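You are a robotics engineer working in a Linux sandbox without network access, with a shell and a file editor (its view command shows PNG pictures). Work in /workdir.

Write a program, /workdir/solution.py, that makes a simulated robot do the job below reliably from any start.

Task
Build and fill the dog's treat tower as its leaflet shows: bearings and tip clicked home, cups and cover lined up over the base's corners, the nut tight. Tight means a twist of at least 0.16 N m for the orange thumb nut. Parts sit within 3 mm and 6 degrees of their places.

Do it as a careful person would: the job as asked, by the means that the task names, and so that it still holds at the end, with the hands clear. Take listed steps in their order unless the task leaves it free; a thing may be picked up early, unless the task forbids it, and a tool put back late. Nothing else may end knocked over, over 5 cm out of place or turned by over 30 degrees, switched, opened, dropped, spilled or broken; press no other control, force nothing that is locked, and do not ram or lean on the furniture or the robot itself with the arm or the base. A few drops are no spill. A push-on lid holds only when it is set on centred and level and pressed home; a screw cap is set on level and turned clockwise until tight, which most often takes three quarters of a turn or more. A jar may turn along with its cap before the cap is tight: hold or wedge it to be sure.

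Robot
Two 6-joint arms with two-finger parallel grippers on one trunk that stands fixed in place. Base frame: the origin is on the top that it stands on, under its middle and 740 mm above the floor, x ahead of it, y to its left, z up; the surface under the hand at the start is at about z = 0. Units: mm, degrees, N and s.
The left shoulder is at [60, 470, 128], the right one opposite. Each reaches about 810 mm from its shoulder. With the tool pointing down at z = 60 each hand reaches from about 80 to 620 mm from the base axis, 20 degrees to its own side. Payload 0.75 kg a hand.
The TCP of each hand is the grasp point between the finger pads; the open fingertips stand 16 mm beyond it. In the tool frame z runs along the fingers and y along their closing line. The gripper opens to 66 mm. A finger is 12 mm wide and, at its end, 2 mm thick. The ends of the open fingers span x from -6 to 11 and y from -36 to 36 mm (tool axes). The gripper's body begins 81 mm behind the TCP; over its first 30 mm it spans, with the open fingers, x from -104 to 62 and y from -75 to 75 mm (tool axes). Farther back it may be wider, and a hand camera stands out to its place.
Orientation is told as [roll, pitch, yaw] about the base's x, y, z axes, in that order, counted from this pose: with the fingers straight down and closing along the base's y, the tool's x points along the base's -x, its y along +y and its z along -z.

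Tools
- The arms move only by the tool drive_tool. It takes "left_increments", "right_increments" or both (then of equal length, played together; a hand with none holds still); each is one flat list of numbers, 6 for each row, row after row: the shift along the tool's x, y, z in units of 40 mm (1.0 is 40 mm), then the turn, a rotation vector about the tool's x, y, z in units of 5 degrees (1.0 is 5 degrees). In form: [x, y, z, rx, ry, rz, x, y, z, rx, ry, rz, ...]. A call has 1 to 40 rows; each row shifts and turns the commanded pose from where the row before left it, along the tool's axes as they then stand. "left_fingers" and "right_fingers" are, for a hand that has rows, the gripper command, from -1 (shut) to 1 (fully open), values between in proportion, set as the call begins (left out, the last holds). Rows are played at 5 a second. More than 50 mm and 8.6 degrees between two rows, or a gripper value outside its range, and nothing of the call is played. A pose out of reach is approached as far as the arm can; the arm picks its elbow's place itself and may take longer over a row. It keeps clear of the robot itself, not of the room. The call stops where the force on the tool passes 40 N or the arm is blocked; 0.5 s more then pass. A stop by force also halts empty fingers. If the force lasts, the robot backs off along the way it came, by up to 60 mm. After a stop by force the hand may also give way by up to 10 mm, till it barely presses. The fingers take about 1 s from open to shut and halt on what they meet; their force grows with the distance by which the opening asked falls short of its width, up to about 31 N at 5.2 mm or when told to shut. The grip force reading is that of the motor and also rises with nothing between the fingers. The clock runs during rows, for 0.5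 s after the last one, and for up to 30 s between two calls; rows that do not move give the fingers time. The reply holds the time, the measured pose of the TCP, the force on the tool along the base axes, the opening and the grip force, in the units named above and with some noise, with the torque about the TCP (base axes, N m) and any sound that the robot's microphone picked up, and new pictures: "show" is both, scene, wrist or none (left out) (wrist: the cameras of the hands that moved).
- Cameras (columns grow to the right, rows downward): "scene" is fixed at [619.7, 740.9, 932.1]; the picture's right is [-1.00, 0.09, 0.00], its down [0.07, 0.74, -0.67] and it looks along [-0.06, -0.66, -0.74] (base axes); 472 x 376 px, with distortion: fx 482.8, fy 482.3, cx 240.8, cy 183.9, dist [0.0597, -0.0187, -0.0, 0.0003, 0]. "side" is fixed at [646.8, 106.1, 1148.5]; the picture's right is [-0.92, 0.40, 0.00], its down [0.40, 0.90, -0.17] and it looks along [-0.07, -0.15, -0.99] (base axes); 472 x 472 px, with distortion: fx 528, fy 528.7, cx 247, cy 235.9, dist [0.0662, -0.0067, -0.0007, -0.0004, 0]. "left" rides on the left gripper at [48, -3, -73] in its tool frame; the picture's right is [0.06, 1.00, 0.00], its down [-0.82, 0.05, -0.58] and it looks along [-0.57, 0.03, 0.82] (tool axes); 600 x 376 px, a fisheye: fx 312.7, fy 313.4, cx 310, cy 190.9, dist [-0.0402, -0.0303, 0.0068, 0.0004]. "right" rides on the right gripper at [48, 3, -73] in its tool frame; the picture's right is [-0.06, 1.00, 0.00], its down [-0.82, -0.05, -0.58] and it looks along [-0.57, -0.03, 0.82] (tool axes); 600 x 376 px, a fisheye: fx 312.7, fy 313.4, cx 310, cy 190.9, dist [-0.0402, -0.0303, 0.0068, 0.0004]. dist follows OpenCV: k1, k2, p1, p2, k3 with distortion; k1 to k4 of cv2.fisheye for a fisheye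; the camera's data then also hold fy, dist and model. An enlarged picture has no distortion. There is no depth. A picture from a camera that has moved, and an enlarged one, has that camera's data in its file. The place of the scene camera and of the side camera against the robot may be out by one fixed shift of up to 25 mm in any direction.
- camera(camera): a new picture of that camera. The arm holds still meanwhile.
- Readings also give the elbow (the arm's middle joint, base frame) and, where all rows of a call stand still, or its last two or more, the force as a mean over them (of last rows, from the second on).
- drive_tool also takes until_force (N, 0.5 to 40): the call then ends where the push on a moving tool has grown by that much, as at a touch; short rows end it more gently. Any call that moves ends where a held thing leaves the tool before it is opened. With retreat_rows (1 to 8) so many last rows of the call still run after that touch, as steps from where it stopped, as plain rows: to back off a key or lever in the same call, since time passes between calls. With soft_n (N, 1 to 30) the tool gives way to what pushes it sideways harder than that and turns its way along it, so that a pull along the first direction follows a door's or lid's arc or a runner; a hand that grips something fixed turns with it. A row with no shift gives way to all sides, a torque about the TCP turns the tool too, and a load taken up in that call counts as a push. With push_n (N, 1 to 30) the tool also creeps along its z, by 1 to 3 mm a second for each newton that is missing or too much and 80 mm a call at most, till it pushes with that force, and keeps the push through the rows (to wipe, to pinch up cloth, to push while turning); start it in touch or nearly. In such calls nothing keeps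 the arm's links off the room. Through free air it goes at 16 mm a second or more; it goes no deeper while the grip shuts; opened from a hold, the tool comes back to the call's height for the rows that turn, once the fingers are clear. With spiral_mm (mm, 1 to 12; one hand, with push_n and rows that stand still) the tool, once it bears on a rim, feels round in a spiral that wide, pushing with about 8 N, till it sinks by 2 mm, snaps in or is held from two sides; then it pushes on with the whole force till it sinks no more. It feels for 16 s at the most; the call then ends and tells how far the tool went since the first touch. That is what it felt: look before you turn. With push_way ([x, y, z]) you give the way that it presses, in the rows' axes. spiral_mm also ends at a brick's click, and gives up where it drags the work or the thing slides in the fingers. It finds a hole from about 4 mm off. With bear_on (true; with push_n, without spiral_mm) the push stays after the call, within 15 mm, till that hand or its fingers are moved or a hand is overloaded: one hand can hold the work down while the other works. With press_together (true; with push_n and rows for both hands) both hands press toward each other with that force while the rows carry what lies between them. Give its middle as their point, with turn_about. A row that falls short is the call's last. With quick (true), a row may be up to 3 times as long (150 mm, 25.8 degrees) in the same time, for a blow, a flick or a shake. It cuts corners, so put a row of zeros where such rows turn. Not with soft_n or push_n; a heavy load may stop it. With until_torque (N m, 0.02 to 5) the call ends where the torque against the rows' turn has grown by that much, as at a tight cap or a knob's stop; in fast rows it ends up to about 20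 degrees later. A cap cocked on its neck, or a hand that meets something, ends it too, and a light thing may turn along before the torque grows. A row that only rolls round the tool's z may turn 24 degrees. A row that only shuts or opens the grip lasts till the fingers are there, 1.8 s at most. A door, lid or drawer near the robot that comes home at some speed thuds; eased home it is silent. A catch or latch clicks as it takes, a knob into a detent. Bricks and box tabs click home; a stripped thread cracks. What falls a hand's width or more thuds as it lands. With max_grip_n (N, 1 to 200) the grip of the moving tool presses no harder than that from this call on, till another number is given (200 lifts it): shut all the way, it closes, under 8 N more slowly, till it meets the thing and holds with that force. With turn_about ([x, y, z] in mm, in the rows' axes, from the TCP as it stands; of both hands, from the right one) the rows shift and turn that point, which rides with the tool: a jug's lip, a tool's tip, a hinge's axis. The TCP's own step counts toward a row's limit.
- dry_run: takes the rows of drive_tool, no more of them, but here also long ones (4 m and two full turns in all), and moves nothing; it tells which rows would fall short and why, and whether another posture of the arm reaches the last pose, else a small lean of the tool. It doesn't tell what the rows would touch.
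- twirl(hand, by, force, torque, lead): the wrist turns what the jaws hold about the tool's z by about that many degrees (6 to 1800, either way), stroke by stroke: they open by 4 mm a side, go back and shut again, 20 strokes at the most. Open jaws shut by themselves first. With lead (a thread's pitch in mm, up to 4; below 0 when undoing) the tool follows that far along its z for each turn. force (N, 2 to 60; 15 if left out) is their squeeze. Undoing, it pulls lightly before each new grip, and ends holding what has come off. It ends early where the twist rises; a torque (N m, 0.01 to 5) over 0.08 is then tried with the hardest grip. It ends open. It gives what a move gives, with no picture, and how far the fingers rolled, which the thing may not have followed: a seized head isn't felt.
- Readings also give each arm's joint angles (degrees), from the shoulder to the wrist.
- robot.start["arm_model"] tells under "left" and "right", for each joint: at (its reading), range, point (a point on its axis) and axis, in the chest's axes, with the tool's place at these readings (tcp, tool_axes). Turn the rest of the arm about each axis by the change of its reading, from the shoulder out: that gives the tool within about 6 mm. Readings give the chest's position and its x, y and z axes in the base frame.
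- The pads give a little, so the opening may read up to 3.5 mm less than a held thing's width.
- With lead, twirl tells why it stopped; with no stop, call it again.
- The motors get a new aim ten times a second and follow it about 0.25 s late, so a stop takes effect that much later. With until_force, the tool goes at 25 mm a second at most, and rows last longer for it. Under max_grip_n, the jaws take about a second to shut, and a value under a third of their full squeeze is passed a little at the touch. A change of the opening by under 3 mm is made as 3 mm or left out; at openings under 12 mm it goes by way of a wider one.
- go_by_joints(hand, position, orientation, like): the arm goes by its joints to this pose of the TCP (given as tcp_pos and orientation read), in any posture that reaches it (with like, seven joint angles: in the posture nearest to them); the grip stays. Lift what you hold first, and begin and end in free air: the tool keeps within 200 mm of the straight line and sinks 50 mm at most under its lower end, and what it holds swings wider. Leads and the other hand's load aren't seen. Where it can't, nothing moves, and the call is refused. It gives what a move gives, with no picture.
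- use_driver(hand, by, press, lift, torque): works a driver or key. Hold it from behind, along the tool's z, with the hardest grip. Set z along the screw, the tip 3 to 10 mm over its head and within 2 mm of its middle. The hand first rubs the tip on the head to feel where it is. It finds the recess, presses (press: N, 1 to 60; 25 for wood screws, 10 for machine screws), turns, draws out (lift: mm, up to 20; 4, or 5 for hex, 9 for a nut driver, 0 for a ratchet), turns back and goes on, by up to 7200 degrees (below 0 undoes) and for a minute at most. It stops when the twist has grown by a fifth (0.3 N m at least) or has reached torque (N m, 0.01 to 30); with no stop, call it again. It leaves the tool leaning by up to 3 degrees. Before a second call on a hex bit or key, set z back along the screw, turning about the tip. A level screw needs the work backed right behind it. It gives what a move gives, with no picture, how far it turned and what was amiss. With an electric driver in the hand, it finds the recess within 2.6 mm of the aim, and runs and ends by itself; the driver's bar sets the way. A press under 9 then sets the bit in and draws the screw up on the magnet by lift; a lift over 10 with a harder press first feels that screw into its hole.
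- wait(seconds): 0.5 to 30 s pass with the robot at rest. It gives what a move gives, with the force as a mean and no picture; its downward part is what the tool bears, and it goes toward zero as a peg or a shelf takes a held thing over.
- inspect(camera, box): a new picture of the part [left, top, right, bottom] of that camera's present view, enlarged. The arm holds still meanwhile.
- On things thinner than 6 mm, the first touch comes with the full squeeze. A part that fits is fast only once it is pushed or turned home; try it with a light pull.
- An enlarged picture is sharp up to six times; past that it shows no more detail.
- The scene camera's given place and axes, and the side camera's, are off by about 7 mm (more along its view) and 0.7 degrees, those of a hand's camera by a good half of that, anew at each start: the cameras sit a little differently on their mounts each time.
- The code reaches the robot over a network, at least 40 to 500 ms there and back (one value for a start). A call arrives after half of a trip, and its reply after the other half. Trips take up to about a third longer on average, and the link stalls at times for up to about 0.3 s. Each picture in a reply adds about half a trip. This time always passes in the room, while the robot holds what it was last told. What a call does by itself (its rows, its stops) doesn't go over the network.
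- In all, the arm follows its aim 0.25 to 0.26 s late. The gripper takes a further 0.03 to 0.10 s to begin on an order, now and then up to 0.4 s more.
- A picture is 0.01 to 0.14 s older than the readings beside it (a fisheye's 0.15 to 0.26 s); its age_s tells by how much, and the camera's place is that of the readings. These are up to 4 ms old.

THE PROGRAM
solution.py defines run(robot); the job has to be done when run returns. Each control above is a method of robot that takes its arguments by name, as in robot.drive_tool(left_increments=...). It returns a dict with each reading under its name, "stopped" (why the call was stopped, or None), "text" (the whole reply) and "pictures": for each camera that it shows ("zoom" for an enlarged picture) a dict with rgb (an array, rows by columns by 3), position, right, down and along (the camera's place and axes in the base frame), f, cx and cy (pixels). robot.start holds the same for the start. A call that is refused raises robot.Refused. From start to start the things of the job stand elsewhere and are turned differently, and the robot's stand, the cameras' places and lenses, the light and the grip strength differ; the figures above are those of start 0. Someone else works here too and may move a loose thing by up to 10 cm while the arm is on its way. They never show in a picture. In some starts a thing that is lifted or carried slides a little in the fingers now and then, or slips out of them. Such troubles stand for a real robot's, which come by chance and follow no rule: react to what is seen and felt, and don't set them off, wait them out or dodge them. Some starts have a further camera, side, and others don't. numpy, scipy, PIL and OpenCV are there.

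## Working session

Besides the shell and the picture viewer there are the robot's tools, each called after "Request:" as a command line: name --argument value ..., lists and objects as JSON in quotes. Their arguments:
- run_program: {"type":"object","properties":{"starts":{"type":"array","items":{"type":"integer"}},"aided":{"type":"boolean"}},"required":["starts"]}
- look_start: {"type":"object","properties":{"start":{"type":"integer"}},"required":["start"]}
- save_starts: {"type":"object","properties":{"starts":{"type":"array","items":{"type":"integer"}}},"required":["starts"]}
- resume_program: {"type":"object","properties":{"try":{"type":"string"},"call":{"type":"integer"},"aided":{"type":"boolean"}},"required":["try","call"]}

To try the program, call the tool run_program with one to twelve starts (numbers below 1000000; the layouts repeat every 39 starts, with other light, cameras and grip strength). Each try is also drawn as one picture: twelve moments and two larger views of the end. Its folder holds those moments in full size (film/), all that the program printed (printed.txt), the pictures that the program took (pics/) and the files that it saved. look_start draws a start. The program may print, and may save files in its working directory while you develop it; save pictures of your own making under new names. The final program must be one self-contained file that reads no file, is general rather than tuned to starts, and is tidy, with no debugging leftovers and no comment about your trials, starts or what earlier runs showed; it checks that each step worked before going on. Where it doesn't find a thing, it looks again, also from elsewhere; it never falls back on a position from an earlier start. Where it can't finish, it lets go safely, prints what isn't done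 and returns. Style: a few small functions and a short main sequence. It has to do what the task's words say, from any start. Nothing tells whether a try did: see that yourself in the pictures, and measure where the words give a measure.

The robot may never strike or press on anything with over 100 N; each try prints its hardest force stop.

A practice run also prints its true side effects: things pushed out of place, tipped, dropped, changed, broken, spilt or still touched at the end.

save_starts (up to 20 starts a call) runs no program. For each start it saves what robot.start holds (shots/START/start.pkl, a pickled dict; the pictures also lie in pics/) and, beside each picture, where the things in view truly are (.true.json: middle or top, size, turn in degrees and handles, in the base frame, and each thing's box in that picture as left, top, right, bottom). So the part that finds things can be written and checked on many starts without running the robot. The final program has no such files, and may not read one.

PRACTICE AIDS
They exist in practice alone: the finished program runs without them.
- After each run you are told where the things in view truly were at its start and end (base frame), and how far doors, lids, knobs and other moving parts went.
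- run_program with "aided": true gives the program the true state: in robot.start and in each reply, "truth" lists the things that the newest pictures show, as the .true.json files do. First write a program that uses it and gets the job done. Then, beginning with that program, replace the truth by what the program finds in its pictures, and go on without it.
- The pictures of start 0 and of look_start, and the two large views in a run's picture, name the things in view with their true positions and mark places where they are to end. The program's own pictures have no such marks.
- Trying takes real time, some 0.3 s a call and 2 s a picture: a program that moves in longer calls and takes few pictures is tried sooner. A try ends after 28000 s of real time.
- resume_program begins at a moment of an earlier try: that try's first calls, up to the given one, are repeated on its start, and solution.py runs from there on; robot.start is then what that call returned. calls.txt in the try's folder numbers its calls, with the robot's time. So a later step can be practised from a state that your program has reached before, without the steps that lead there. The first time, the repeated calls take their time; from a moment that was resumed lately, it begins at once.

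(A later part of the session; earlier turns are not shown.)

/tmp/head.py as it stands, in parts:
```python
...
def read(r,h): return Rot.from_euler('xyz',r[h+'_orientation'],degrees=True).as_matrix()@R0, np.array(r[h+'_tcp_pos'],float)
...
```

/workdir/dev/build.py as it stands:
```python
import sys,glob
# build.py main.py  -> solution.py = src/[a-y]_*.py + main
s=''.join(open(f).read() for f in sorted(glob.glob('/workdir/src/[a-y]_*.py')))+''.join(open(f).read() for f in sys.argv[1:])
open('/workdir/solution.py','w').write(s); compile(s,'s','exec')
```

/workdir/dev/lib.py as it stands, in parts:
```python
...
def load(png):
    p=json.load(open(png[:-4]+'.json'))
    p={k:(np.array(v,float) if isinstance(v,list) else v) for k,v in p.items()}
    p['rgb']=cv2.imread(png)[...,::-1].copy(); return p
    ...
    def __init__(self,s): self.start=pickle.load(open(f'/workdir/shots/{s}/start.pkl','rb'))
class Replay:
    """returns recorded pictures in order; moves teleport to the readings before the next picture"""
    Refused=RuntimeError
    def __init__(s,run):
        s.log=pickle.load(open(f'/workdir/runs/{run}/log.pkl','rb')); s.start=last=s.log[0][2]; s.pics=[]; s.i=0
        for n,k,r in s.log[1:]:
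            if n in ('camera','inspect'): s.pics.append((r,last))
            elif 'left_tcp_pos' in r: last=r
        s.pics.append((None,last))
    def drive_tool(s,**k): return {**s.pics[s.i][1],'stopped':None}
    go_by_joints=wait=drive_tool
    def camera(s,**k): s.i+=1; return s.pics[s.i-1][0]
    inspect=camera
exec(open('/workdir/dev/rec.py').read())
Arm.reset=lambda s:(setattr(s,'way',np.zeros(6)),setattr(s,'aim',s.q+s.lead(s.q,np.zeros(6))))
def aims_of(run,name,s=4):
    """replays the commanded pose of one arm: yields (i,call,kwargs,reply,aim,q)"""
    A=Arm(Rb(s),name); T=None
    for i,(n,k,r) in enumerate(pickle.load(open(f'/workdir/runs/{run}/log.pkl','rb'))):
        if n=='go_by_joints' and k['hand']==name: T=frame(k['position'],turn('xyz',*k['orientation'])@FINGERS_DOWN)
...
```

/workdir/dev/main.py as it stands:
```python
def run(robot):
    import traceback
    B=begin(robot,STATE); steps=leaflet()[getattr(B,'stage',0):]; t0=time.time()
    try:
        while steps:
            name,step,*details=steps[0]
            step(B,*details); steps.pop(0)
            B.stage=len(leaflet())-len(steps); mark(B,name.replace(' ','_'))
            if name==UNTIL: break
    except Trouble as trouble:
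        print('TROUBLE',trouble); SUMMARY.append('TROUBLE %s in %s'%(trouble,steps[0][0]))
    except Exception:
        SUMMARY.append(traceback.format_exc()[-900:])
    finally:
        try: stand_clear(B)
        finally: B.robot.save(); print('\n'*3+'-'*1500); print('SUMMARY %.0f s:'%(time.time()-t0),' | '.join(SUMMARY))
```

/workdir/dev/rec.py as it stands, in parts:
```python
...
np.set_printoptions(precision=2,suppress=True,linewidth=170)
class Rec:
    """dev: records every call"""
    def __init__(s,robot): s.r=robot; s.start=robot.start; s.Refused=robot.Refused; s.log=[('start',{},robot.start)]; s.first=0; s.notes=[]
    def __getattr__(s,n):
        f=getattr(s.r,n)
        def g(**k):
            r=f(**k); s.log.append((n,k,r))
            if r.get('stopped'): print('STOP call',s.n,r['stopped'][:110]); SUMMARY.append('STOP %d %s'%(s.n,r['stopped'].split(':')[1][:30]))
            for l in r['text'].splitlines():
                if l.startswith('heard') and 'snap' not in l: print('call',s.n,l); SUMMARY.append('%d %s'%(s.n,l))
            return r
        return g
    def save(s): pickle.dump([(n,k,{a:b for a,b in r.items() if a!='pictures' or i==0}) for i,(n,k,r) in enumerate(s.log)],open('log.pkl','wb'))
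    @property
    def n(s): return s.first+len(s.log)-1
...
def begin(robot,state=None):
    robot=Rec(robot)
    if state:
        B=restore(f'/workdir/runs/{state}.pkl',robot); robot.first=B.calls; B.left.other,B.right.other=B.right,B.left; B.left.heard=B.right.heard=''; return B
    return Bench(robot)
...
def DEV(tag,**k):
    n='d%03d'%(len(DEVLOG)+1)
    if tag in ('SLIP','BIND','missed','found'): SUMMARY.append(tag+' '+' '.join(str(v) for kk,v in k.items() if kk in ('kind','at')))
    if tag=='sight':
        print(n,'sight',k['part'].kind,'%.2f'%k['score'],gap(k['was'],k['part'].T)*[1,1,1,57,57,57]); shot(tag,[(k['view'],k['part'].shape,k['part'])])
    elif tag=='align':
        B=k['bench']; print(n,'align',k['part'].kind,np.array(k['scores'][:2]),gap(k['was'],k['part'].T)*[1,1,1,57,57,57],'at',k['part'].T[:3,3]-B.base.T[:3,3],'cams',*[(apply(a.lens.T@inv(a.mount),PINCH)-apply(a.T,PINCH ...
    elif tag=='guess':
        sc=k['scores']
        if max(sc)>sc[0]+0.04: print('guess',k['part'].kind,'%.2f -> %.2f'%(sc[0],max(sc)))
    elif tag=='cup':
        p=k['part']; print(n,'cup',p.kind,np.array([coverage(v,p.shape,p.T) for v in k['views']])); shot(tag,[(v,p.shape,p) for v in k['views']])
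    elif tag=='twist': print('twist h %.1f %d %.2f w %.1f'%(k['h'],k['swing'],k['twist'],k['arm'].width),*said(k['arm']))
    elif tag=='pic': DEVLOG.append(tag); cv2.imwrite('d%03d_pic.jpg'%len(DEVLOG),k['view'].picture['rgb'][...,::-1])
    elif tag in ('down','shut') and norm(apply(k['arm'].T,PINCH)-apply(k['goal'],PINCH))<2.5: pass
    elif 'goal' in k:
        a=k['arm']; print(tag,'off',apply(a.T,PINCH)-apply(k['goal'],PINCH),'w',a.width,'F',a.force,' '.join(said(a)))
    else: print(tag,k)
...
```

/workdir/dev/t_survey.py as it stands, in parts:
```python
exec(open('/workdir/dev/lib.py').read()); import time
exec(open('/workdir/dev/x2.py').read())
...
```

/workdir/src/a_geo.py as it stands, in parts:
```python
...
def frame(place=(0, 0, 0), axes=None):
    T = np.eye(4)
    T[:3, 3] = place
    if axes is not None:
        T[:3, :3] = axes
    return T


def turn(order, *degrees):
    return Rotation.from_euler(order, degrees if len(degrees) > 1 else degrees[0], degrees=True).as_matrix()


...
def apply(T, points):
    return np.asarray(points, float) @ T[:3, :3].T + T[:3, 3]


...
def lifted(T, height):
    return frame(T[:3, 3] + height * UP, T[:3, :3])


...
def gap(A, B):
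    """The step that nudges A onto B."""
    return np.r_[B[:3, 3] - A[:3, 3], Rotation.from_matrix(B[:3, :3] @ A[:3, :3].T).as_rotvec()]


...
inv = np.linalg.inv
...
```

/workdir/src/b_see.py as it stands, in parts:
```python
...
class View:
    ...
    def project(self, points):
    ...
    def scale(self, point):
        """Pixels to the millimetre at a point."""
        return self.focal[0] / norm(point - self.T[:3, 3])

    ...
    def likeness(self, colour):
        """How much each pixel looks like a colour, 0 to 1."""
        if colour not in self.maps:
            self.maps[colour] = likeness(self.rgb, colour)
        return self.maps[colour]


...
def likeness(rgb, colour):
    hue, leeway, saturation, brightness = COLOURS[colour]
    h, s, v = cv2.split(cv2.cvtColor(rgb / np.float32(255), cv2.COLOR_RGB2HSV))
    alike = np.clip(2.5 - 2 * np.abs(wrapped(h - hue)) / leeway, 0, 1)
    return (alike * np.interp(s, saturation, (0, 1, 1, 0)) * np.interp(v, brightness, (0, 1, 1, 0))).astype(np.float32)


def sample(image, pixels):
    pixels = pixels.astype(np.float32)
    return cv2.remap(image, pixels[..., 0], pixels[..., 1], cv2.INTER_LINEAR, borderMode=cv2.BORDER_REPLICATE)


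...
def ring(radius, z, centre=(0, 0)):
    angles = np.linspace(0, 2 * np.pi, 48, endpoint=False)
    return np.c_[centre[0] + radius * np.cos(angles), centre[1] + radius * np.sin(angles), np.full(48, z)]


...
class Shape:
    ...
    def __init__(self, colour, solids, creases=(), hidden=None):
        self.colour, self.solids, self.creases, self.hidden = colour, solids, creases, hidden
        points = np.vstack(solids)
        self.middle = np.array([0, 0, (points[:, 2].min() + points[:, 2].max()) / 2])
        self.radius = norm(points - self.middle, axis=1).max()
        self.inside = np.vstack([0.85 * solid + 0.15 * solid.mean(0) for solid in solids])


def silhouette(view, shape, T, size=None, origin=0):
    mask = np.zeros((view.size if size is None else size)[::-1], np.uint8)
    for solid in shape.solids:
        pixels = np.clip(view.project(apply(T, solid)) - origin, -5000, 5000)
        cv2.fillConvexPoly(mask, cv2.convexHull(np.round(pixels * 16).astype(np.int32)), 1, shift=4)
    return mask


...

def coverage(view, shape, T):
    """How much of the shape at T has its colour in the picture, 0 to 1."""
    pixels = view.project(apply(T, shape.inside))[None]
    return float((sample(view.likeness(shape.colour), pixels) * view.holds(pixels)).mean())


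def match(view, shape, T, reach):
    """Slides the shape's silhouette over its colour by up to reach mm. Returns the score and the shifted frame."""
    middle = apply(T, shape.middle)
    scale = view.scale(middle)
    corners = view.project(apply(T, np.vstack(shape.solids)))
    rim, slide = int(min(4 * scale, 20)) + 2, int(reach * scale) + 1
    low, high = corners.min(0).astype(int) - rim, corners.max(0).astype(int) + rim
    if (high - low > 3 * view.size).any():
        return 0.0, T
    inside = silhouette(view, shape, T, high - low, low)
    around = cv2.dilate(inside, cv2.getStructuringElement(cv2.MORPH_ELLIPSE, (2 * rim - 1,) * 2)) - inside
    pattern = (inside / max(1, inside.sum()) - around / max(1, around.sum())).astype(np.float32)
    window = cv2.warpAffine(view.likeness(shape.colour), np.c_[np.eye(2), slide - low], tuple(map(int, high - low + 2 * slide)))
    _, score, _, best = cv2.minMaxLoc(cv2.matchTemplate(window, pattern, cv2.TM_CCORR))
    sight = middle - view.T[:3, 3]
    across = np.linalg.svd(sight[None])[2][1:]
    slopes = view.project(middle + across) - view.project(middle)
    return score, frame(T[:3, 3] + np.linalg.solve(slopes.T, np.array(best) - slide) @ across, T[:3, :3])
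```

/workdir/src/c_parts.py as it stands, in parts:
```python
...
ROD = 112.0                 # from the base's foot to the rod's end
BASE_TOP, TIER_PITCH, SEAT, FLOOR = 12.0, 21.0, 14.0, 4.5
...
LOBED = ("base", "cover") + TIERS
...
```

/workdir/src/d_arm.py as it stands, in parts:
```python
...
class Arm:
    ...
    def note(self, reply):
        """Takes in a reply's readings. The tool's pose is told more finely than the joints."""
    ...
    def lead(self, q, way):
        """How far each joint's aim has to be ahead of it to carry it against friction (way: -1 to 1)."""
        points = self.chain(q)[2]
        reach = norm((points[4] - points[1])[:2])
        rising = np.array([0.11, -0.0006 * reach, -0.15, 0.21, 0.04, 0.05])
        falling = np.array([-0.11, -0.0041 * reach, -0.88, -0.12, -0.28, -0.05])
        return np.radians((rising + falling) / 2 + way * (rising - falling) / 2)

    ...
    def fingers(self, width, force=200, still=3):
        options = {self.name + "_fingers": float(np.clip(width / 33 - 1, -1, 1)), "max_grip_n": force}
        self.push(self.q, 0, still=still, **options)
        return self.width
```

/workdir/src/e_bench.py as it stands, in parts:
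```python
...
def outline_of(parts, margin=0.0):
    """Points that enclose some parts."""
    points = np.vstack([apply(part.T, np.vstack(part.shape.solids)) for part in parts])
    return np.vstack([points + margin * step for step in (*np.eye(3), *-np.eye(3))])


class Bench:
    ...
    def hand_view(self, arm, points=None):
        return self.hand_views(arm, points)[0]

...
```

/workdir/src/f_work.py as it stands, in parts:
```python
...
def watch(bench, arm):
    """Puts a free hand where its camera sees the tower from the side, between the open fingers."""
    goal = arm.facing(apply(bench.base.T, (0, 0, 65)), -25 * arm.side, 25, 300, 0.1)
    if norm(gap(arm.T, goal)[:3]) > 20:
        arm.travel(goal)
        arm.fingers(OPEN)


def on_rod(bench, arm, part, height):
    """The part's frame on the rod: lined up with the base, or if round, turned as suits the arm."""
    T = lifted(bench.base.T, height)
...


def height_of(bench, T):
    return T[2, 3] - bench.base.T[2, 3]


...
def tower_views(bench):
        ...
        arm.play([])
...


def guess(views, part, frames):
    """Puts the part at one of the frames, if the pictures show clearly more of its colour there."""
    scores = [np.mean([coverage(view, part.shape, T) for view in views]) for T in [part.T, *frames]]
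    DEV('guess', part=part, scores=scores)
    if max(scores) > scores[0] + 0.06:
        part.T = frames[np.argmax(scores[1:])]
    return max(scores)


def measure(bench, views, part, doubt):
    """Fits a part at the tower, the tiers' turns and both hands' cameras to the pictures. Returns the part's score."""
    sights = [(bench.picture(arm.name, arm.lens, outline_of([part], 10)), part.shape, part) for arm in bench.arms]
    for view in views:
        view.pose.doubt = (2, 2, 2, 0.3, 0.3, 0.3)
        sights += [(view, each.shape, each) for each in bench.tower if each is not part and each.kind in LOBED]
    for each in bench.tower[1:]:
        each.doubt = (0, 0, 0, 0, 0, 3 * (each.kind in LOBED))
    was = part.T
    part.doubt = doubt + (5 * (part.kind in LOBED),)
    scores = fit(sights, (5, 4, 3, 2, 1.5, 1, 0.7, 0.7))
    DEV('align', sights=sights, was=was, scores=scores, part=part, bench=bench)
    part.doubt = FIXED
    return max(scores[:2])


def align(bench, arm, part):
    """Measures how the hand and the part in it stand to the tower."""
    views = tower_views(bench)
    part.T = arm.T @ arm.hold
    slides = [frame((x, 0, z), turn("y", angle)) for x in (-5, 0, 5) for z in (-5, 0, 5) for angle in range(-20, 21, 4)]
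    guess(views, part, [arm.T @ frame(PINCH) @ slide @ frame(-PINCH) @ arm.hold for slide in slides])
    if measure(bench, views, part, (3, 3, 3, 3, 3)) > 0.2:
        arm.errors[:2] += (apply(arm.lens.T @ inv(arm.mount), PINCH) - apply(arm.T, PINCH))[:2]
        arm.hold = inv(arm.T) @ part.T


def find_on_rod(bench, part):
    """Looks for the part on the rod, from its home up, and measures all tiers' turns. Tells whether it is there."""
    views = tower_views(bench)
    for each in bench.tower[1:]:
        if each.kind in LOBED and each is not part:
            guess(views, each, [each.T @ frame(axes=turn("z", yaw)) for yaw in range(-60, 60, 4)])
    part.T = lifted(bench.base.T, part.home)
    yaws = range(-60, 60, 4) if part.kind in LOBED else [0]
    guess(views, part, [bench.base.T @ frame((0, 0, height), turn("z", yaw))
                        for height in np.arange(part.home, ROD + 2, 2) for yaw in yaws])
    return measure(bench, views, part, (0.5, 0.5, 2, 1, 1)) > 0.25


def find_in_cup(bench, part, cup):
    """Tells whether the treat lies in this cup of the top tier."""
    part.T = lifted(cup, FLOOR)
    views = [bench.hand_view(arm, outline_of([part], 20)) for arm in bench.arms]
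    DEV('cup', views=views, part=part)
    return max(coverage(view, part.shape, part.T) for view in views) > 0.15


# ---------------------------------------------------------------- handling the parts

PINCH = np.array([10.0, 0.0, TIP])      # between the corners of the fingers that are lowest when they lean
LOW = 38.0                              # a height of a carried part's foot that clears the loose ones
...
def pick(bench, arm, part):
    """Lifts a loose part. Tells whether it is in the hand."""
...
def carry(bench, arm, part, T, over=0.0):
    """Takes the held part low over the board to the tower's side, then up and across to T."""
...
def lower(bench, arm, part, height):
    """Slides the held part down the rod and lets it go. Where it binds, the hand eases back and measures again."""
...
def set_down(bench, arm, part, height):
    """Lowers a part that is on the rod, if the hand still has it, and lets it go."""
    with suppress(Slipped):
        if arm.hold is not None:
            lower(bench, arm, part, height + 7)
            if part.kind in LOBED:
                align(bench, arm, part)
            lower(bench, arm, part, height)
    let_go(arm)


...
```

View /tmp/a.png

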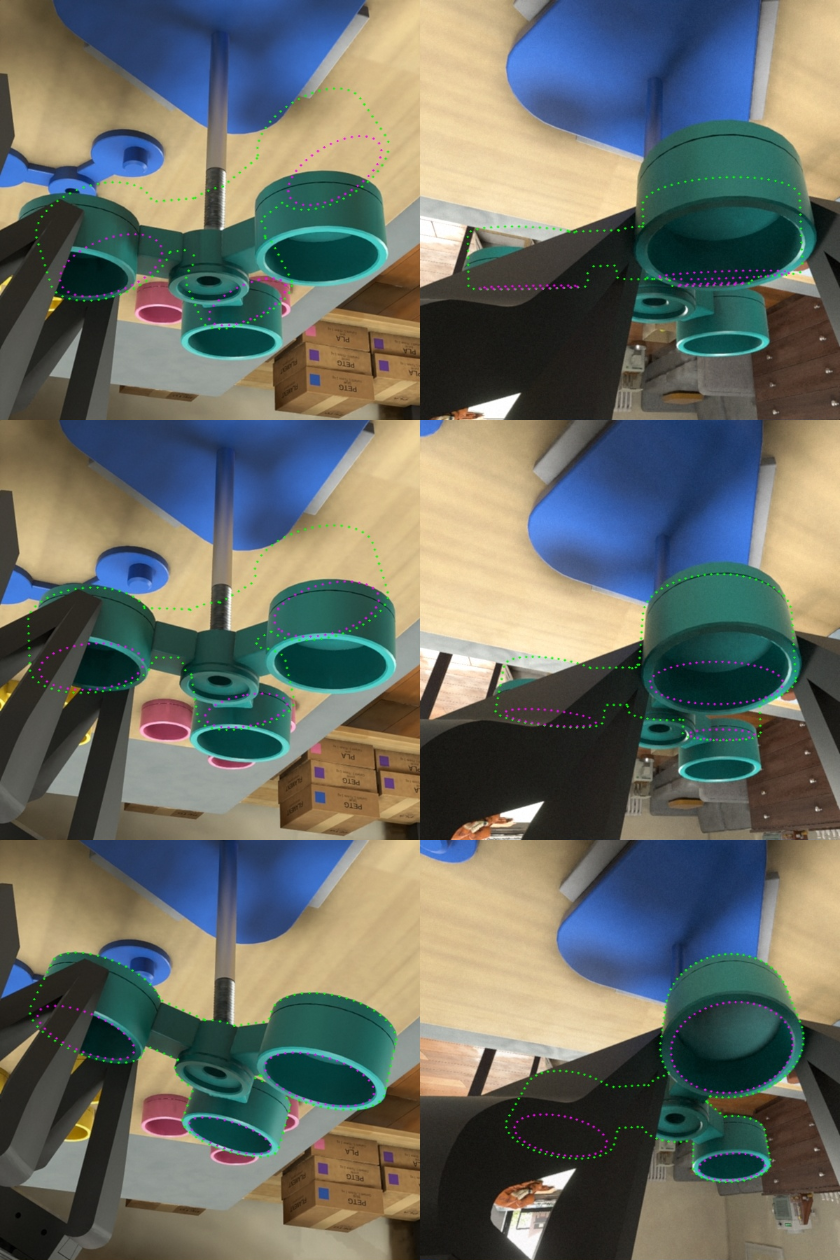

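```bash
cd /workdir; ls runs/033_start1/pics | tail -4; ls runs/032_start4/pics | head -12|tr '\n' ' '; grep -n inspect runs/033_start1/calls.txt | tail -1; python3 - <<'EOF'
def sub(path,a,b):
    s=open(path).read(); assert s.count(a)==1,(path,a,s.count(a)); open(path,'w').write(s.replace(a,b))
s=open('dev/lib.py').read()
a=s.index('class Replay:'); b=s.index("exec(open('/workdir/dev/rec.py')")
s=s[:a]+'''class Replay:
    """plays a run's replies back in order; skips to the next picture when one is asked for"""
    Refused=RuntimeError
    def __init__(s,run,i=0):
        s.run=run; s.log=pickle.load(open(f'/workdir/runs/{run}/log.pkl','rb')); s.start=s.last=s.log[0][2]; s.i=i
    def drive_tool(s,**k):
        if s.i+1<len(s.log) and s.log[s.i+1][0] not in ('camera','inspect'): s.i+=1; s.last=s.log[s.i][2]
        return s.last
    go_by_joints=wait=drive_tool
    def camera(s,**k):
        s.i+=1
        while s.log[s.i][0] not in ('camera','inspect'): s.last=s.log[s.i][2]; s.i+=1
        name='zoom' if s.log[s.i][0]=='inspect' else s.log[s.i][1]['camera']
        return {'text':'','pictures':{name:load(f'/workdir/runs/{s.run}/pics/{s.i:03d}_{name}.png')}}
    inspect=camera
def replay(run,state,first=0):
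    """the bench at a checkpoint of a run, with the run's replies played back"""
    R=Replay(run); B=begin(R,f'{run}/state_{state}' if '/' not in state else state); R.i=B.calls-first; return B
'''+s[b:]
s=s.replace("Arm.reset=lambda s:(setattr(s,'way',np.zeros(6)),setattr(s,'aim',s.q+s.lead(s.q,np.zeros(6))))\n","os.makedirs('/tmp/w',exist_ok=True); os.chdir('/tmp/w'); print=_print\n")
open('dev/lib.py','w').write(s)
sub('dev/rec.py','class Rec:','''_print=print
def print(*a):
    with open('detail.txt','a') as f: _print(*a,file=f)
class Rec:''')
sub('dev/main.py',"""print('\\n'*3+'-'*1500); print('SUMMARY""","""_print('SUMMARY""")
sub('dev/rec.py','''    elif tag=='guess':
        sc=k['scores']
        if max(sc)>sc[0]+0.04: print('guess',k['part'].kind,'%.2f -> %.2f'%(sc[0],max(sc)))
''','''    elif tag=='guess':
        g=gap(k['part'].T,k['best'])*[1,1,1,57,57,57]
        if np.abs(g).max()>3: print('guess',k['part'].kind,g)
''')
sub('dev/rec.py',"np.array([coverage(v,p.shape,p.T) for v in k['views']])","k['scores']")
sub('src/b_see.py','''        self.inside = np.vstack([0.85 * solid + 0.15 * solid.mean(0) for solid in solids])
''','')
s=open('src/b_see.py').read()
a=s.index('def coverage('); b=s.index('def match(')
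s=s[:a]+'''def likeliest(views, shape, frames):
    """That one of the frames at which the shape takes in the most of its colour, and little else but fingers."""
    scores = np.zeros(len(frames))
    for view in views:
        own = view.likeness(shape.colour)
        worth = (own - 0.3 * (1 - own) * (1 - view.likeness("finger"))) / view.scale(frames[0][:3, 3]) ** 2
        scores += [worth[silhouette(view, shape, T) > 0].sum() for T in frames]
    return frames[np.argmax(scores)]


'''+s[b:]
open('src/b_see.py','w').write(s)
s=open('src/f_work.py').read()
a=s.index('def guess('); b=s.index('def measure(')
s=s[:a]+s[b:]
a=s.index('def align('); b=s.index('# ---------------------------------------------------------------- handling')
s=s[:a]+'''def align(bench, arm, part):
    """Measures how the hand and the part in it stand to the tower. Tells whether it could."""
    views, part.T = tower_views(bench), arm.T @ arm.hold
    if measure(bench, views, part, (3, 3, 3, 3, 3)) < 0.3:
        slides = [frame((x, 0, z), turn("y", angle)) for x in (-5, 0, 5) for z in (-5, 0, 5) for angle in range(-24, 25, 4)]
        part.T = likeliest(views, part.shape, [arm.T @ frame(PINCH) @ slide @ frame(-PINCH) @ arm.hold for slide in slides])
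        if measure(bench, views, part, (3, 3, 3, 3, 3)) < 0.22:
            return False
    arm.errors[:2] += (apply(arm.lens.T @ inv(arm.mount), PINCH) - apply(arm.T, PINCH))[:2]
    arm.hold = inv(arm.T) @ part.T
    return True


def find_on_rod(bench, part):
    """Looks for the part on the rod, from its home up, and measures all tiers' turns. Tells whether it is there."""
    views = tower_views(bench)
    for each in [each for each in bench.tower[1:] if each.kind in LOBED and each is not part] + [part]:
        heights = np.arange(each.home, ROD + 2, 3) if each is part else [each.home]
        yaws = range(-60, 60, 4) if each.kind in LOBED else [0]
        best = likeliest(views, each.shape, [bench.base.T @ frame((0, 0, height), turn("z", yaw)) for height in heights for yaw in yaws])
        DEV('guess', part=each, best=best)
        each.T = best
    return measure(bench, views, part, (0.5, 0.5, 2, 1, 1)) > 0.25


def find_in_cup(bench, part, cup):
    """Tells whether the treat lies in this cup of the top tier."""
    part.T = lifted(cup, FLOOR)
    views = [bench.hand_view(arm, outline_of([part], 20)) for arm in bench.arms]
    scores = [sample(view.likeness(part.kind), view.project(apply(part.T, ring(6, 13)))[None]).mean() for view in views]
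    DEV('cup', views=views, part=part, scores=np.array(scores))
    return max(scores) > 0.25


'''+s[b:]
s=s.replace('''        align(bench, arm, part)
        if height_of(bench, part.T) < ROD - 2.3:
            return True
''','''        if align(bench, arm, part) and height_of(bench, part.T) < ROD - 2.3:
            return True
''').replace('''    with suppress(Slipped):
        if arm.hold is not None:
            lower(bench, arm, part, height + 7)''','''    with suppress(Slipped, Trouble):
        if arm.hold is not None:
            lower(bench, arm, part, height + 7)''')
open('src/f_work.py','w').write(s)
EOF
cat > /tmp/t.py <<'EOF'
exec(open('/workdir/dev/lib.py').read())
B=replay('033_start1','finding_the_parts')
arm=B.right; part=next(p for p in B.loose if p.kind=='teal'); part.home=12
watch(B,B.left); pick(B,arm,part); carry(B,arm,part,on_rod(B,arm,part,122))
hold=arm.hold
for k in range(4):
    while B.robot.r.log[B.robot.r.i+3][0]!='inspect': r=B.robot.r.drive_tool(); arm.note(r)
    t=time.time(); print(align(B,arm,part),time.time()-t)
EOF
python3 /tmp/t.py
```

```text
125_zoom.json
125_zoom.png
126_zoom.json
126_zoom.png
759_zoom.json 759_zoom.png 768_zoom.json 768_zoom.png 769_zoom.json 769_zoom.png 771_zoom.json 771_zoom.png 772_zoom.json 772_zoom.png 778_zoom.json 778_zoom.png 105:105 163.3 s inspectTraceback (most recent call last):
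  File "/tmp/t.py", line 4, in <module>
    watch(B,B.left); pick(B,arm,part); carry(B,arm,part,on_rod(B,arm,part,122))
                     ~~~~^^^^^^^^^^^^
  File "/workdir/src/f_work.py", line 145, in pick
    if not (sight(bench, arm, part) and grip(arm, part)):
            ~~~~~^^^^^^^^^^^^^^^^^^
  File "/workdir/src/f_work.py", line 113, in sight
    view = bench.hand_view(arm, outline_of([part], 15))
  File "/workdir/src/e_bench.py", line 40, in hand_view
    return self.hand_views(arm, points)[0]
           ~~~~~~~~~~~~~~~^^^^^^^^^^^^^
  File "/workdir/src/e_bench.py", line 37, in hand_views
    return [self.picture(arm.name, arm.lens, points) for points in point_sets]
            ~~~~~~~~~~~~^^^^^^^^^^^^^^^^^^^^^^^^^^^^
  File "/workdir/src/e_bench.py", line 30, in picture
    return View(self.robot.inspect(camera=camera, box=box)["pictures"]["zoom"], view.pose)
                ~~~~~~~~~~~~~~~~~~^^^^^^^^^^^^^^^^^^^^^^^^
  File "<string>", line 12, in g
  File "<string>", line 41, in camera
  File "<string>", line 5, in load
FileNotFoundError: [Errno 2] No such file or directory: '/workdir/runs/033_start1/pics/053_zoom.json'
```

```bash
cd /workdir; python3 - <<'EOF'
def sub(path,a,b):
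    s=open(path).read(); assert s.count(a)==1,(path,a,s.count(a)); open(path,'w').write(s.replace(a,b))
sub('dev/lib.py',"s.start=s.last=s.log[0][2]; s.i=i","""s.start=s.last=s.log[0][2]; s.i=i
        calls=[j for j,l in enumerate(s.log) if l[0] in ('camera','inspect')]
        s.files=dict(zip(calls,sorted(glob.glob(f'/workdir/runs/{run}/pics/*.png'),key=lambda f:int(f.split('/')[-1].split('_')[0]))[-len(calls):]))""")
sub('dev/lib.py',"load(f'/workdir/runs/{s.run}/pics/{s.i:03d}_{name}.png')","load(s.files[s.i])")
EOF
cat > /tmp/t.py <<'EOF'
exec(open('/workdir/dev/lib.py').read())
B=replay('033_start1','finding_the_parts')
arm=B.right; part=next(p for p in B.loose if p.kind=='teal'); part.home=12
watch(B,B.left); pick(B,arm,part); carry(B,arm,part,on_rod(B,arm,part,122))
print(align(B,arm,part))
EOF
python3 /tmp/t.py
```

```text
d001 sight teal 0.66 [-0.93  0.69  0.53  0.    0.    0.01]
d002 align teal [0.75 0.38] [ 0.91  0.72 -1.43  0.04 -0.17  0.65] at [ -1.9    1.13 117.85] cams [ 0.3 -1.2 -1.7] [ 1.6  0.3 -1.8]
True
```

```bash
cd /workdir; python3 dev/build.py dev/rec.py dev/main.py
```

```text
(no output)
```

Request:
run_program --starts '[1]'

```text
start 1: the program ran to its end; ended at 1308 s after 848 calls; force stops 0; side effects: none; picture: runs/034_start1/film.png
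truly, at the start (base frame, mm): cup tier middle [601.0, -170.0, 19.0], turned 90.0 degrees; liver treat middle [625.0, 195.0, 17.0], turned 90.0 degrees; liver treat middle [570.0, 255.0, 17.0], turned 140.0 degrees; liver treat middle [515.0, 315.0, 17.0], turned -170.0 degrees; cup tier middle [455.0, -315.0, 19.0], turned 90.0 degrees; spinach treat middle [570.0, 195.0, 17.0], turned 115.0 degrees; spinach treat middle [515.0, 255.0, 17.0], turned 165.0 degrees; spinach treat middle [625.0, 315.0, 17.0], turned -145.0 degrees; cup tier middle [601.0, -315.0, 19.0], turned 90.0 degrees; oat treat middle [515.0, 195.0, 17.0], turned 140.0 degrees; oat treat middle [625.0, 255.0, 17.0], turned -170.0 degrees; oat treat middle [570.0, 315.0, 17.0], turned -120.0 degrees; treat tower cover middle [455.0, -170.0, 17.0], turned 90.0 degrees; skate bearing middle [430.0, 180.0, 19.0], turned 90.0 degrees; skate bearing middle [430.0, 240.0, 19.0], turned 90.0 degrees; skate bearing middle [430.0, 300.0, 19.0], turned 90.0 degrees
truly, at the end (base frame, mm): cup tier middle [493.0, -10.0, 31.0], turned 89.0 degrees; liver treat middle [528.0, -52.0, 32.0], turned 54.0 degrees; liver treat middle [528.0, 28.0, 32.0], turned 140.0 degrees; liver treat middle [456.0, -9.0, 32.0], turned -167.0 degrees; cup tier middle [493.0, -10.0, 52.0], turned 88.0 degrees; spinach treat middle [528.0, -53.0, 53.0], turned 97.0 degrees; spinach treat middle [528.0, 29.0, 52.0], turned -180.0 degrees; spinach treat middle [454.0, -9.0, 53.0], turned -169.0 degrees; cup tier middle [493.0, -10.0, 73.0], turned 88.0 degrees; oat treat middle [529.0, -52.0, 74.0], turned 138.0 degrees; oat treat middle [528.0, 29.0, 73.0], turned 177.0 degrees; oat treat middle [457.0, -9.0, 74.0],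 turned -128.0 degrees; treat tower cover middle [493.0, -10.0, 92.0], turned 90.0 degrees; skate bearing middle [505.0, -10.0, 39.0], turned 119.0 degrees; skate bearing middle [505.0, -10.0, 60.0], turned 109.0 degrees; skate bearing middle [505.0, -10.0, 81.0], turned 95.0 degrees
SUMMARY 1997 s:
```

```bash
cd /workdir; cp -r src bak/src_5; cut -c1-150 runs/034_start1/detail.txt | grep -v '^push\|sight' | awk '{gsub(/ +/," "); print}' | head -175
```

```text
# finding_the_parts call 47
d002 align teal [0.72 0.43] [ 1.94 0.7 -0.83 -0.05 -0.29 0.44] at [ -0.6 1.1 118.83] cams [ 0.1 -1. -2. ] [ 1.9 0.1 -2.1]
peck off [ 0.13 -0.28 -2.13] w 40.7 F [0.6 1. 1.2] 
d003 align teal [0.76 0.46] [-0.27 0.74 0.31 -0.04 0.1 -0.13] at [ -0.36 0.28 104.59] cams [ 0.3 -0.7 -1.5] [-0.4 0.7 -1.4]
d004 align teal [0.72 0.42] [ 0.2 -0.49 -0.34 -0.14 0.17 0.05] at [-0.48 0.04 16.88] cams [-0.2 -0.4 -1.4] [ 0.1 -0.5 -1.4]
d005 align teal [0.77 0.86] [ 0.34 -0.1 -3.51 0.17 0.05 -0.14] at [ 0.34 -0.1 11.49] cams [-0.1 -1.5 -1.7] [-0.6 0.8 -0.9]
yaws {'yaws': array([-0.14]), 'h': np.float64(11.5)}
# teal_tier call 96
d007 align bearing [1. 0.33] [-0.3 -0.85 -0.93 0.82 0.24 0. ] at [ -0.66 -0.31 119. ] cams [-0.4 -1.5 -1.3] [-1.5 0.3 -1.7]
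peck off [-0.16 0.09 -0.39] w 20.5 F [ 0.8 -1.9 1.3] 
d008 align bearing [1. 0.36] [-0.02 -0.44 -0.06 0.23 -0.13 0. ] at [ -0.18 -0.34 104.27] cams [-0. -0.5 -1.4] [-1.5 0.1 -1.6]
guess bearing [ 0.18 0.34 -78.27 -0.38 -0.08 48.16]
d009 align bearing [0.83 0.83] [ 0.02 0.12 -0.05 0.11 0.1 -0. ] at [ 0.02 0.12 25.95] cams [ 0.9 -0.7 -1.1] [-1.4 1. -1.3]
# teal_bearing call 144
d011 align liver [0.27 0.45] [ 0.71 0.07 0.88 -4.05 2.46 -0. ] at [ 25.1 -40.25 47.01] cams [0.6 0.1 0.1] [-1.3 0.8 -1.5]
release off [-0.17 0.47 -1.67] w 21.4 F [ 2. -0.4 2.3] 
d012 cup liver [0. 1.]
d014 align liver [0.79 0.33] [-0.19 1.69 1. 1.38 0.65 -0. ] at [23.46 44.07 40.07] cams [ 0.4 0.2 -0.4] [-1.2 0.8 -1.5]
release off [-0.05 -0.88 -0.91] w 21.4 F [ 0.5 -1.2 1.9] 
d015 cup liver [0. 0.59]
d017 align liver [0.8 0.33] [-0.9 2.73 1.25 1.73 0.95 0. ] at [-50.07 1.39 39.77] cams [-0.1 0.6 -0.7] [-1.2 1.2 -1.7]
release off [-0.9 -0.59 -1.55] w 21.6 F [-0.3 -1. 1.1] 
d018 cup liver [0. 1.]
d019 align teal [0.78 0.77] [-0.21 -0.19 -3.61 0.12 -0.03 0.09] at [-0.21 -0.19 11.39] cams [ 0.5 -0.7 -1.3] [-1.3 0.4 -1.6]
yaws {'yaws': array([0.09]), 'h': np.float64(11.4)}
# liver_treats call 212
d021 align yellow [0.5 0.46] [ 0.74 -0.04 -0.92 0.2 -0.38 -0.42] at [ -1.26 0.49 119.94] cams [-0.1 -0.2 -1.7] [ 0.3 -0.4 -1.6]
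peck off [-0.32 -0.18 -1.73] w 40.7 F [0.8 0.5 1.1] 
d022 align yellow [0.57 0.49] [ 0.02 -0.17 -0.16 -0.01 -0.01 -0.07] at [ -0.6 -0.34 104.2 ] cams [ 0. -0.2 -1.2] [ 0. -0.1 -1.7]
d023 align yellow [0.58 0.42] [ 0.21 -0.03 -0.39 -0.02 0.05 -0.07] at [ 0.14 0.38 37.98] cams [-0.2 -0.6 -1.3] [ 0. 0. -1.7]
guess yellow [-0.14 -0.38 -4.98 -0.14 -0.17 0.01]
d024 align yellow [0.54 0.53] [ 0.39 0.08 -0.12 0.31 0.27 -0.62] at [ 0.39 0.08 32.88] cams [ 0.5 -0.6 -1.2] [-0.8 1.1 -1.1]
yaws {'yaws': array([ 0.04, -0.63]), 'h': np.float64(32.9)}
# yellow_tier call 258
d026 align bearing [1. 0.31] [-0.39 0.31 -0.46 0.66 0.34 -0. ] at [ -1.49 -0.48 120.8 ] cams [-0. -0.6 -0.8] [-0.8 1.2 -1.1]
peck off [ 0.15 0.4 -2.08] w 20.5 F [ 1.1 -1.7 1.7] 
d027 align bearing [0.86 0.37] [-0.16 -0.27 -0.34 0.38 0.03 0. ] at [ -0.01 0.13 102.3 ] cams [-0.2 -0.4 -1.2] [-0.5 1.1 -0.6]
guess bearing [ 0.01 -0.13 -55.3 -0.37 -0.19 48.14]
d028 align bearing [0.83 0.83] [ 0.08 0.21 0.14 0.09 0.28 -0. ] at [ 0.08 0.21 47.14] cams [ 1.2 -0.2 -0.8] [-0.6 0.8 -1.3]
# yellow_bearing call 304
d030 align spinach [0.35 0.48] [ 0.49 0.04 0.71 -0.65 2.85 0. ] at [ 24.02 -41.19 59.58] cams [-0. 0.3 0.3] [-1.5 0.3 -1.2]
release off [-0.21 -0.09 -0.85] w 21.2 F [0.2 0.1 1.7] 
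d031 cup spinach [0.06 1. ]
d033 align spinach [0.72 0.35] [ 1.42 -0.48 1.12 1. 0.6 -0. ] at [25.05 41.03 61.28] cams [ 0.7 -0.3 0.1] [-0.6 1. -0.9]
release off [-0.14 -0.25 -0.33] w 21.2 F [0.6 0.5 1.9] 
d034 cup spinach [0. 0.61]
d036 align spinach [0.79 0.44] [0.13 1.17 0.51 2.06 0.42 0. ] at [-50.27 0.46 60.62] cams [-0.2 0.4 -0.4] [-0.8 1.1 -1.6]
release off [-1.32 -0.32 -1.23] w 21.4 F [ 0.7 -1.4 0.8] 
d037 cup spinach [0. 1.]
d038 align yellow [0.61 0.67] [ 0.02 0.1 -0.3 0.02 0.09 -1.16] at [ 0.02 0.1 32.7 ] cams [ 1. -0.6 -0.7] [-0.5 1. -0.9]
yaws {'yaws': array([ 0.03, -1.16]), 'h': np.float64(32.7)}
# spinach_treats call 372
d040 align pink [0.68 0.46] [ 0.21 0.48 -1.06 -0.05 -0.16 -0.12] at [ -1.51 1.34 119.79] cams [ 0.7 -0.7 -2. ] [ 0.2 0.3 -1.4]
peck off [-0.34 0.09 -1.06] w 40.9 F [ 0.4 -0.2 -1.7] 
d041 align pink [0.7 0.46] [-0.11 -0.25 0.14 0.09 -0.04 0. ] at [ -0.46 -0.24 105.87] cams [ 0.8 -0.5 -1.6] [-0.1 -0.3 -1.3]
d042 align pink [0.64 0.45] [ 0.32 0.06 -0.37 0.01 0.09 0.16] at [-0.28 0.33 57.65] cams [ 0.4 -0.8 -1.7] [ 0.4 -0.1 -1.7]
d043 align pink [0.71 0.79] [ 0.01 0.2 -2.84 0.18 0. -0.17] at [ 0.01 0.2 54.16] cams [ 0.3 -0.6 -0.7] [-1.3 0.6 -0.6]
yaws {'yaws': array([-0.08, -1.29, -0.17]), 'h': np.float64(54.2)}
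# pink_tier call 416
d045 align bearing [1. 0.29] [-0.69 -0.04 0.01 0.56 0.74 0. ] at [ 0.28 0.74 121.35] cams [-0.5 -0.8 -0.7] [-1.6 0.5 -0.9]
peck off [ 0. -0.18 -1.85] w 20.0 F [0.4 0.1 1.3] 
d046 align bearing [0.87 0.33] [ 0.24 0.11 -0.1 0.22 0.1 0. ] at [ 0.16 -0.1 102.65] cams [ 0.2 0.1 -0.8] [-1.2 0.4 -0.5]
guess teal [0. 0. 0. 0. 0. 3.98]
guess bearing [ -0.16 0.1 -31.65 -0.06 -0.27 47.95]
d047 align bearing [0.83 0.83] [-0.02 0.07 -2.54 0.15 0.13 -0. ] at [-0.02 0.07 68.46] cams [ 0.6 0.8 -1.4] [-1.4 0.1 -0.7]
# pink_bearing call 460
d049 align oat [0.34 0.54] [ 0.5 -0.27 0.66 -1.36 4.53 0. ] at [ 23.69 -41.51 80.6 ] cams [ 0.1 0.1 -0.2] [-1.4 0.5 -1. ]
release off [ 0.43 0.72 -2.54] w 21.1 F [ 0.8 -1.5 2.3] 
d050 cup oat [1. 0.79]
d052 align oat [0.75 0.38] [ 0.28 0.22 -0.04 -0.7 2.45 -0. ] at [23.8 41.64 81.7 ] cams [ 0.3 -0.3 -0.5] [-1.6 0.2 -0.9]
release off [ 0.09 0.28 -1.08] w 21.2 F [ 1.3 -0.1 2.5] 
d053 cup oat [1. 0.6]
d055 align oat [0.64 0.52] [-1.2 2.27 1.17 -2. 2.92 -0. ] at [-48.87 3.36 89.8 ] cams [-0.1 1. -0.4] [-1.5 0.7 -1.2]
release off [ 0.95 0.56 -0.88] w 21.2 F [ 0.7 -0.5 0.9] 
d056 cup oat [1. 0.99]
d057 align pink [0.65 0.7 ] [ 0.01 0.07 -2.88 0.03 -0.03 -0.58] at [ 0.01 0.07 54.12] cams [ 0.4 -0.3 -0.2] [-1.4 0.5 -0.3]
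yaws {'yaws': array([-0.06, -1.26, -0.59]), 'h': np.float64(54.1)}
# oat_treats call 528
d059 align cover [0.82 0.48] [-0.38 -0.35 -0.64 0.23 -0.25 -0.38] at [ -0.79 -0.94 119.61] cams [ 0.3 -0.9 -1.1] [-0.3 -0.1 -1. ]
peck off [-0.13 0.03 1.26] w 12.6 F [5.1 5.8 0.3] 
d060 align cover [0.83 0.48] [-0.19 -0.28 -0.16 -0.09 -0.11 -0.2 ] at [ -0.4 -0.1 108.08] cams [ 0.4 -0.6 -0.9] [-0.2 -0. -1.3]
d061 align cover [0.73 0.43] [ 0.26 -0.08 0.38 -0.07 -0.2 -0.1 ] at [ 0.22 -0.08 81.49] cams [ 0.3 -0.7 -0.6] [ 0.2 -0.1 -0.7]
guess cover [-0.22 0.08 -3.49 0.02 0.21 0.25]
d062 align cover [0.78 0.8 ] [ 0.15 0.13 -2.75 0.16 0.05 1.1 ] at [ 0.15 0.13 75.25] cams [ 0.3 -0.5 -0.7] [-1. 0.6 -0.5]
yaws {'yaws': array([ 0.03, -1.2 , -0.7 , 1.1 ]), 'h': np.float64(75.2)}
# cover call 571
d064 align nut [0.8 0.44] [-0.73 0.21 -0.48 0.36 0.02 0. ] at [ 0.18 1.24 119.89] cams [-0.2 -1. -0.7] [-0.7 0.8 -0.8]
peck off [-0.52 -0.44 -0.92] w 28.1 F [0.8 0. 1.7] 
d065 align nut [0.78 0.43] [ 0.19 0.12 -0.38 -0.01 -0.02 0. ] at [ -0.33 -0.22 103.32] cams [ 0.1 0.3 -1. ] [-0.6 0.8 -0.7]
guess nut [ 0.33 0.22 -8.32 0.12 -0.24 48.03]
d066 align nut [0.66 0.5 ] [ 0.19 0.04 -1.58 0.05 -0.04 0. ] at [ 0.19 0.04 93.42] cams [ 0. -0.1 0.1] [-1. 1.5 -1.4]
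twist h 93.4 -40 0.09 w 28.8
twist h 93.1 -40 0.10 w 29.2
twist h 92.9 -40 0.07 w 28.4
twist h 92.6 -40 0.11 w 27.2
d067 align nut [0.66 0.64] [ 0.3 0.1 0.52 0.05 -0.02 -0. ] at [ 0.3 0.1 92.52] cams [-0.3 -0. -0.6] [-1.1 1.3 -0.5]
twist h 92.5 -40 0.10 w 27.7
twist h 92.2 -40 0.13 w 28.3
twist h 92.0 -40 0.07 w 29.0
twist h 91.7 -40 0.12 w 29.2
d068 align nut [0.65 0.61] [ 0.33 0.24 -0.75 0.03 -0.03 -0. ] at [ 0.33 0.24 91.25] cams [-0.5 0.2 -0.5] [-1.6 1.4 -0.6]
twist h 91.2 -40 0.10 w 27.2
twist h 91.0 -40 0.08 w 27.2
twist h 90.7 -40 0.11 w 27.9
twist h 90.4 -40 0.14 w 28.6
d069 align nut [0.68 0.62] [ 0.36 0.26 -1.83 -0.03 0.03 -0. ] at [ 0.36 0.26 90.17] cams [-0.9 0.2 -0.6] [-1.9 1.3 -0.4]
twist h 90.2 -40 0.12 w 29.2
twist h 89.9 -40 0.10 w 28.4
twist h 89.6 -40 0.10 w 27.2
twist h 89.3 -40 0.11 w 27.4
d070 align nut [0.64 0.6 ] [ 0.3 0.28 0.02 0.01 -0.06 0. ] at [ 0.3 0.28 89.02] cams [-0.9 0.1 -0.3] [-1.7 1.3 -0.4]
twist h 89.0 -40 0.13 w 27.5
twist h 88.7 -40 0.02 w 28.3
twist h 88.5 -40 0.11 w 29.0
twist h 88.2 -40 0.11 w 29.0
d071 align nut [0.6 0.59] [ 0.3 0.16 -1.07 0.04 -0.03 0. ] at [ 0.3 0.16 87.93] cams [-0.8 0.6 -0.6] [-1.9 1.7 -0.5]
twist h 87.9 -40 0.08 w 27.2
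twist h 87.7 -40 0.09 w 27.5
twist h 87.4 -40 0.00 w 27.7
twist h 87.1 -40 0.06 w 28.6
d072 align nut [0.63 0.59] [ 0.29 0.13 0.74 0.05 -0.01 -0. ] at [ 0.29 0.13 86.74] cams [-1. 0.5 -0.5] [-1.8 1.8 -0.6]
twist h 86.7 30 0.09 w 29.2
twist h 86.7 20 0.07 w 29.2
twist h 86.7 10 0.01 w 29.2
twist h 86.7 0 -0.02 w 29.2
twist h 86.7 -10 0.11 w 29.2
twist h 86.7 -20 0.08 w 29.2
twist h 86.7 -30 0.14 w 29.2
twist h 86.7 -40 0.09 w 29.2
twist h 86.5 30 0.04 w 28.6
twist h 86.5 20 0.09 w 28.6
twist h 86.5 10 0.04 w 28.6
twist h 86.5 0 0.02 w 28.4
twist h 86.5 -10 0.05 w 28.4
twist h 86.5 -20 0.05 w 28.4
twist h 86.5 -30 0.09 w 28.4
twist h 86.5 -40 0.08 w 28.3
twist h 86.2 30 0.14 w 27.2
twist h 86.2 20 0.21 w 27.2
twist h 86.2 10 0.27 w 27.2
twist h 86.2 0 0.19 w 28.1
twist h 86.2 -10 0.23 w 29.0
twist h 86.2 -20 0.13 w 29.0
twist h 86.2 -30 0.06 w 27.7
twist h 86.2 -40 0.41 w 27.4
# nut call 800
d074 align tip [0.81 0.67] [-0.12 0.95 0.21 0.86 0.13 -0. ] at [ 0.55 0.39 121.1 ] cams [-0.9 1. -0.6] [-1.2 1.7 -0.6]
peck off [ 0.46 -0.36 3.26] w 16.9 F [-4.9 5. 6.4] 
d075 align tip [0.8 0.65] [-0.16 0.4 0.18 0.99 0.92 0. ] at [ 0.31 0.03 108.44] cams [-0.1 0.4 -0.4] [-1.7 2. -0.5]
guess tip [-0.31 -0.03 -6.44 -0.39 -1.02 47.98]
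d076 align tip [0.98 0.99] [ 0.25 0.34 -0.05 -0.55 0.25 0. ] at [ 0.25 0.34 101.95] cams [ 0.5 -0.5 -1.1] [-1.1 1.9 -0.8]
d077 align cover [0.65 0.58] [-0.17 0.15 -2.73 -0.16 0.06 0.36] at [-0.17 0.15 75.27] cams [ 0.4 -0.1 -1.6] [-1.4 2. -0.1]
yaws {'yaws': array([-0.89, -1.87, -1.28, 0.37]), 'h': np.float64(75.3)}
# tip call 844
```

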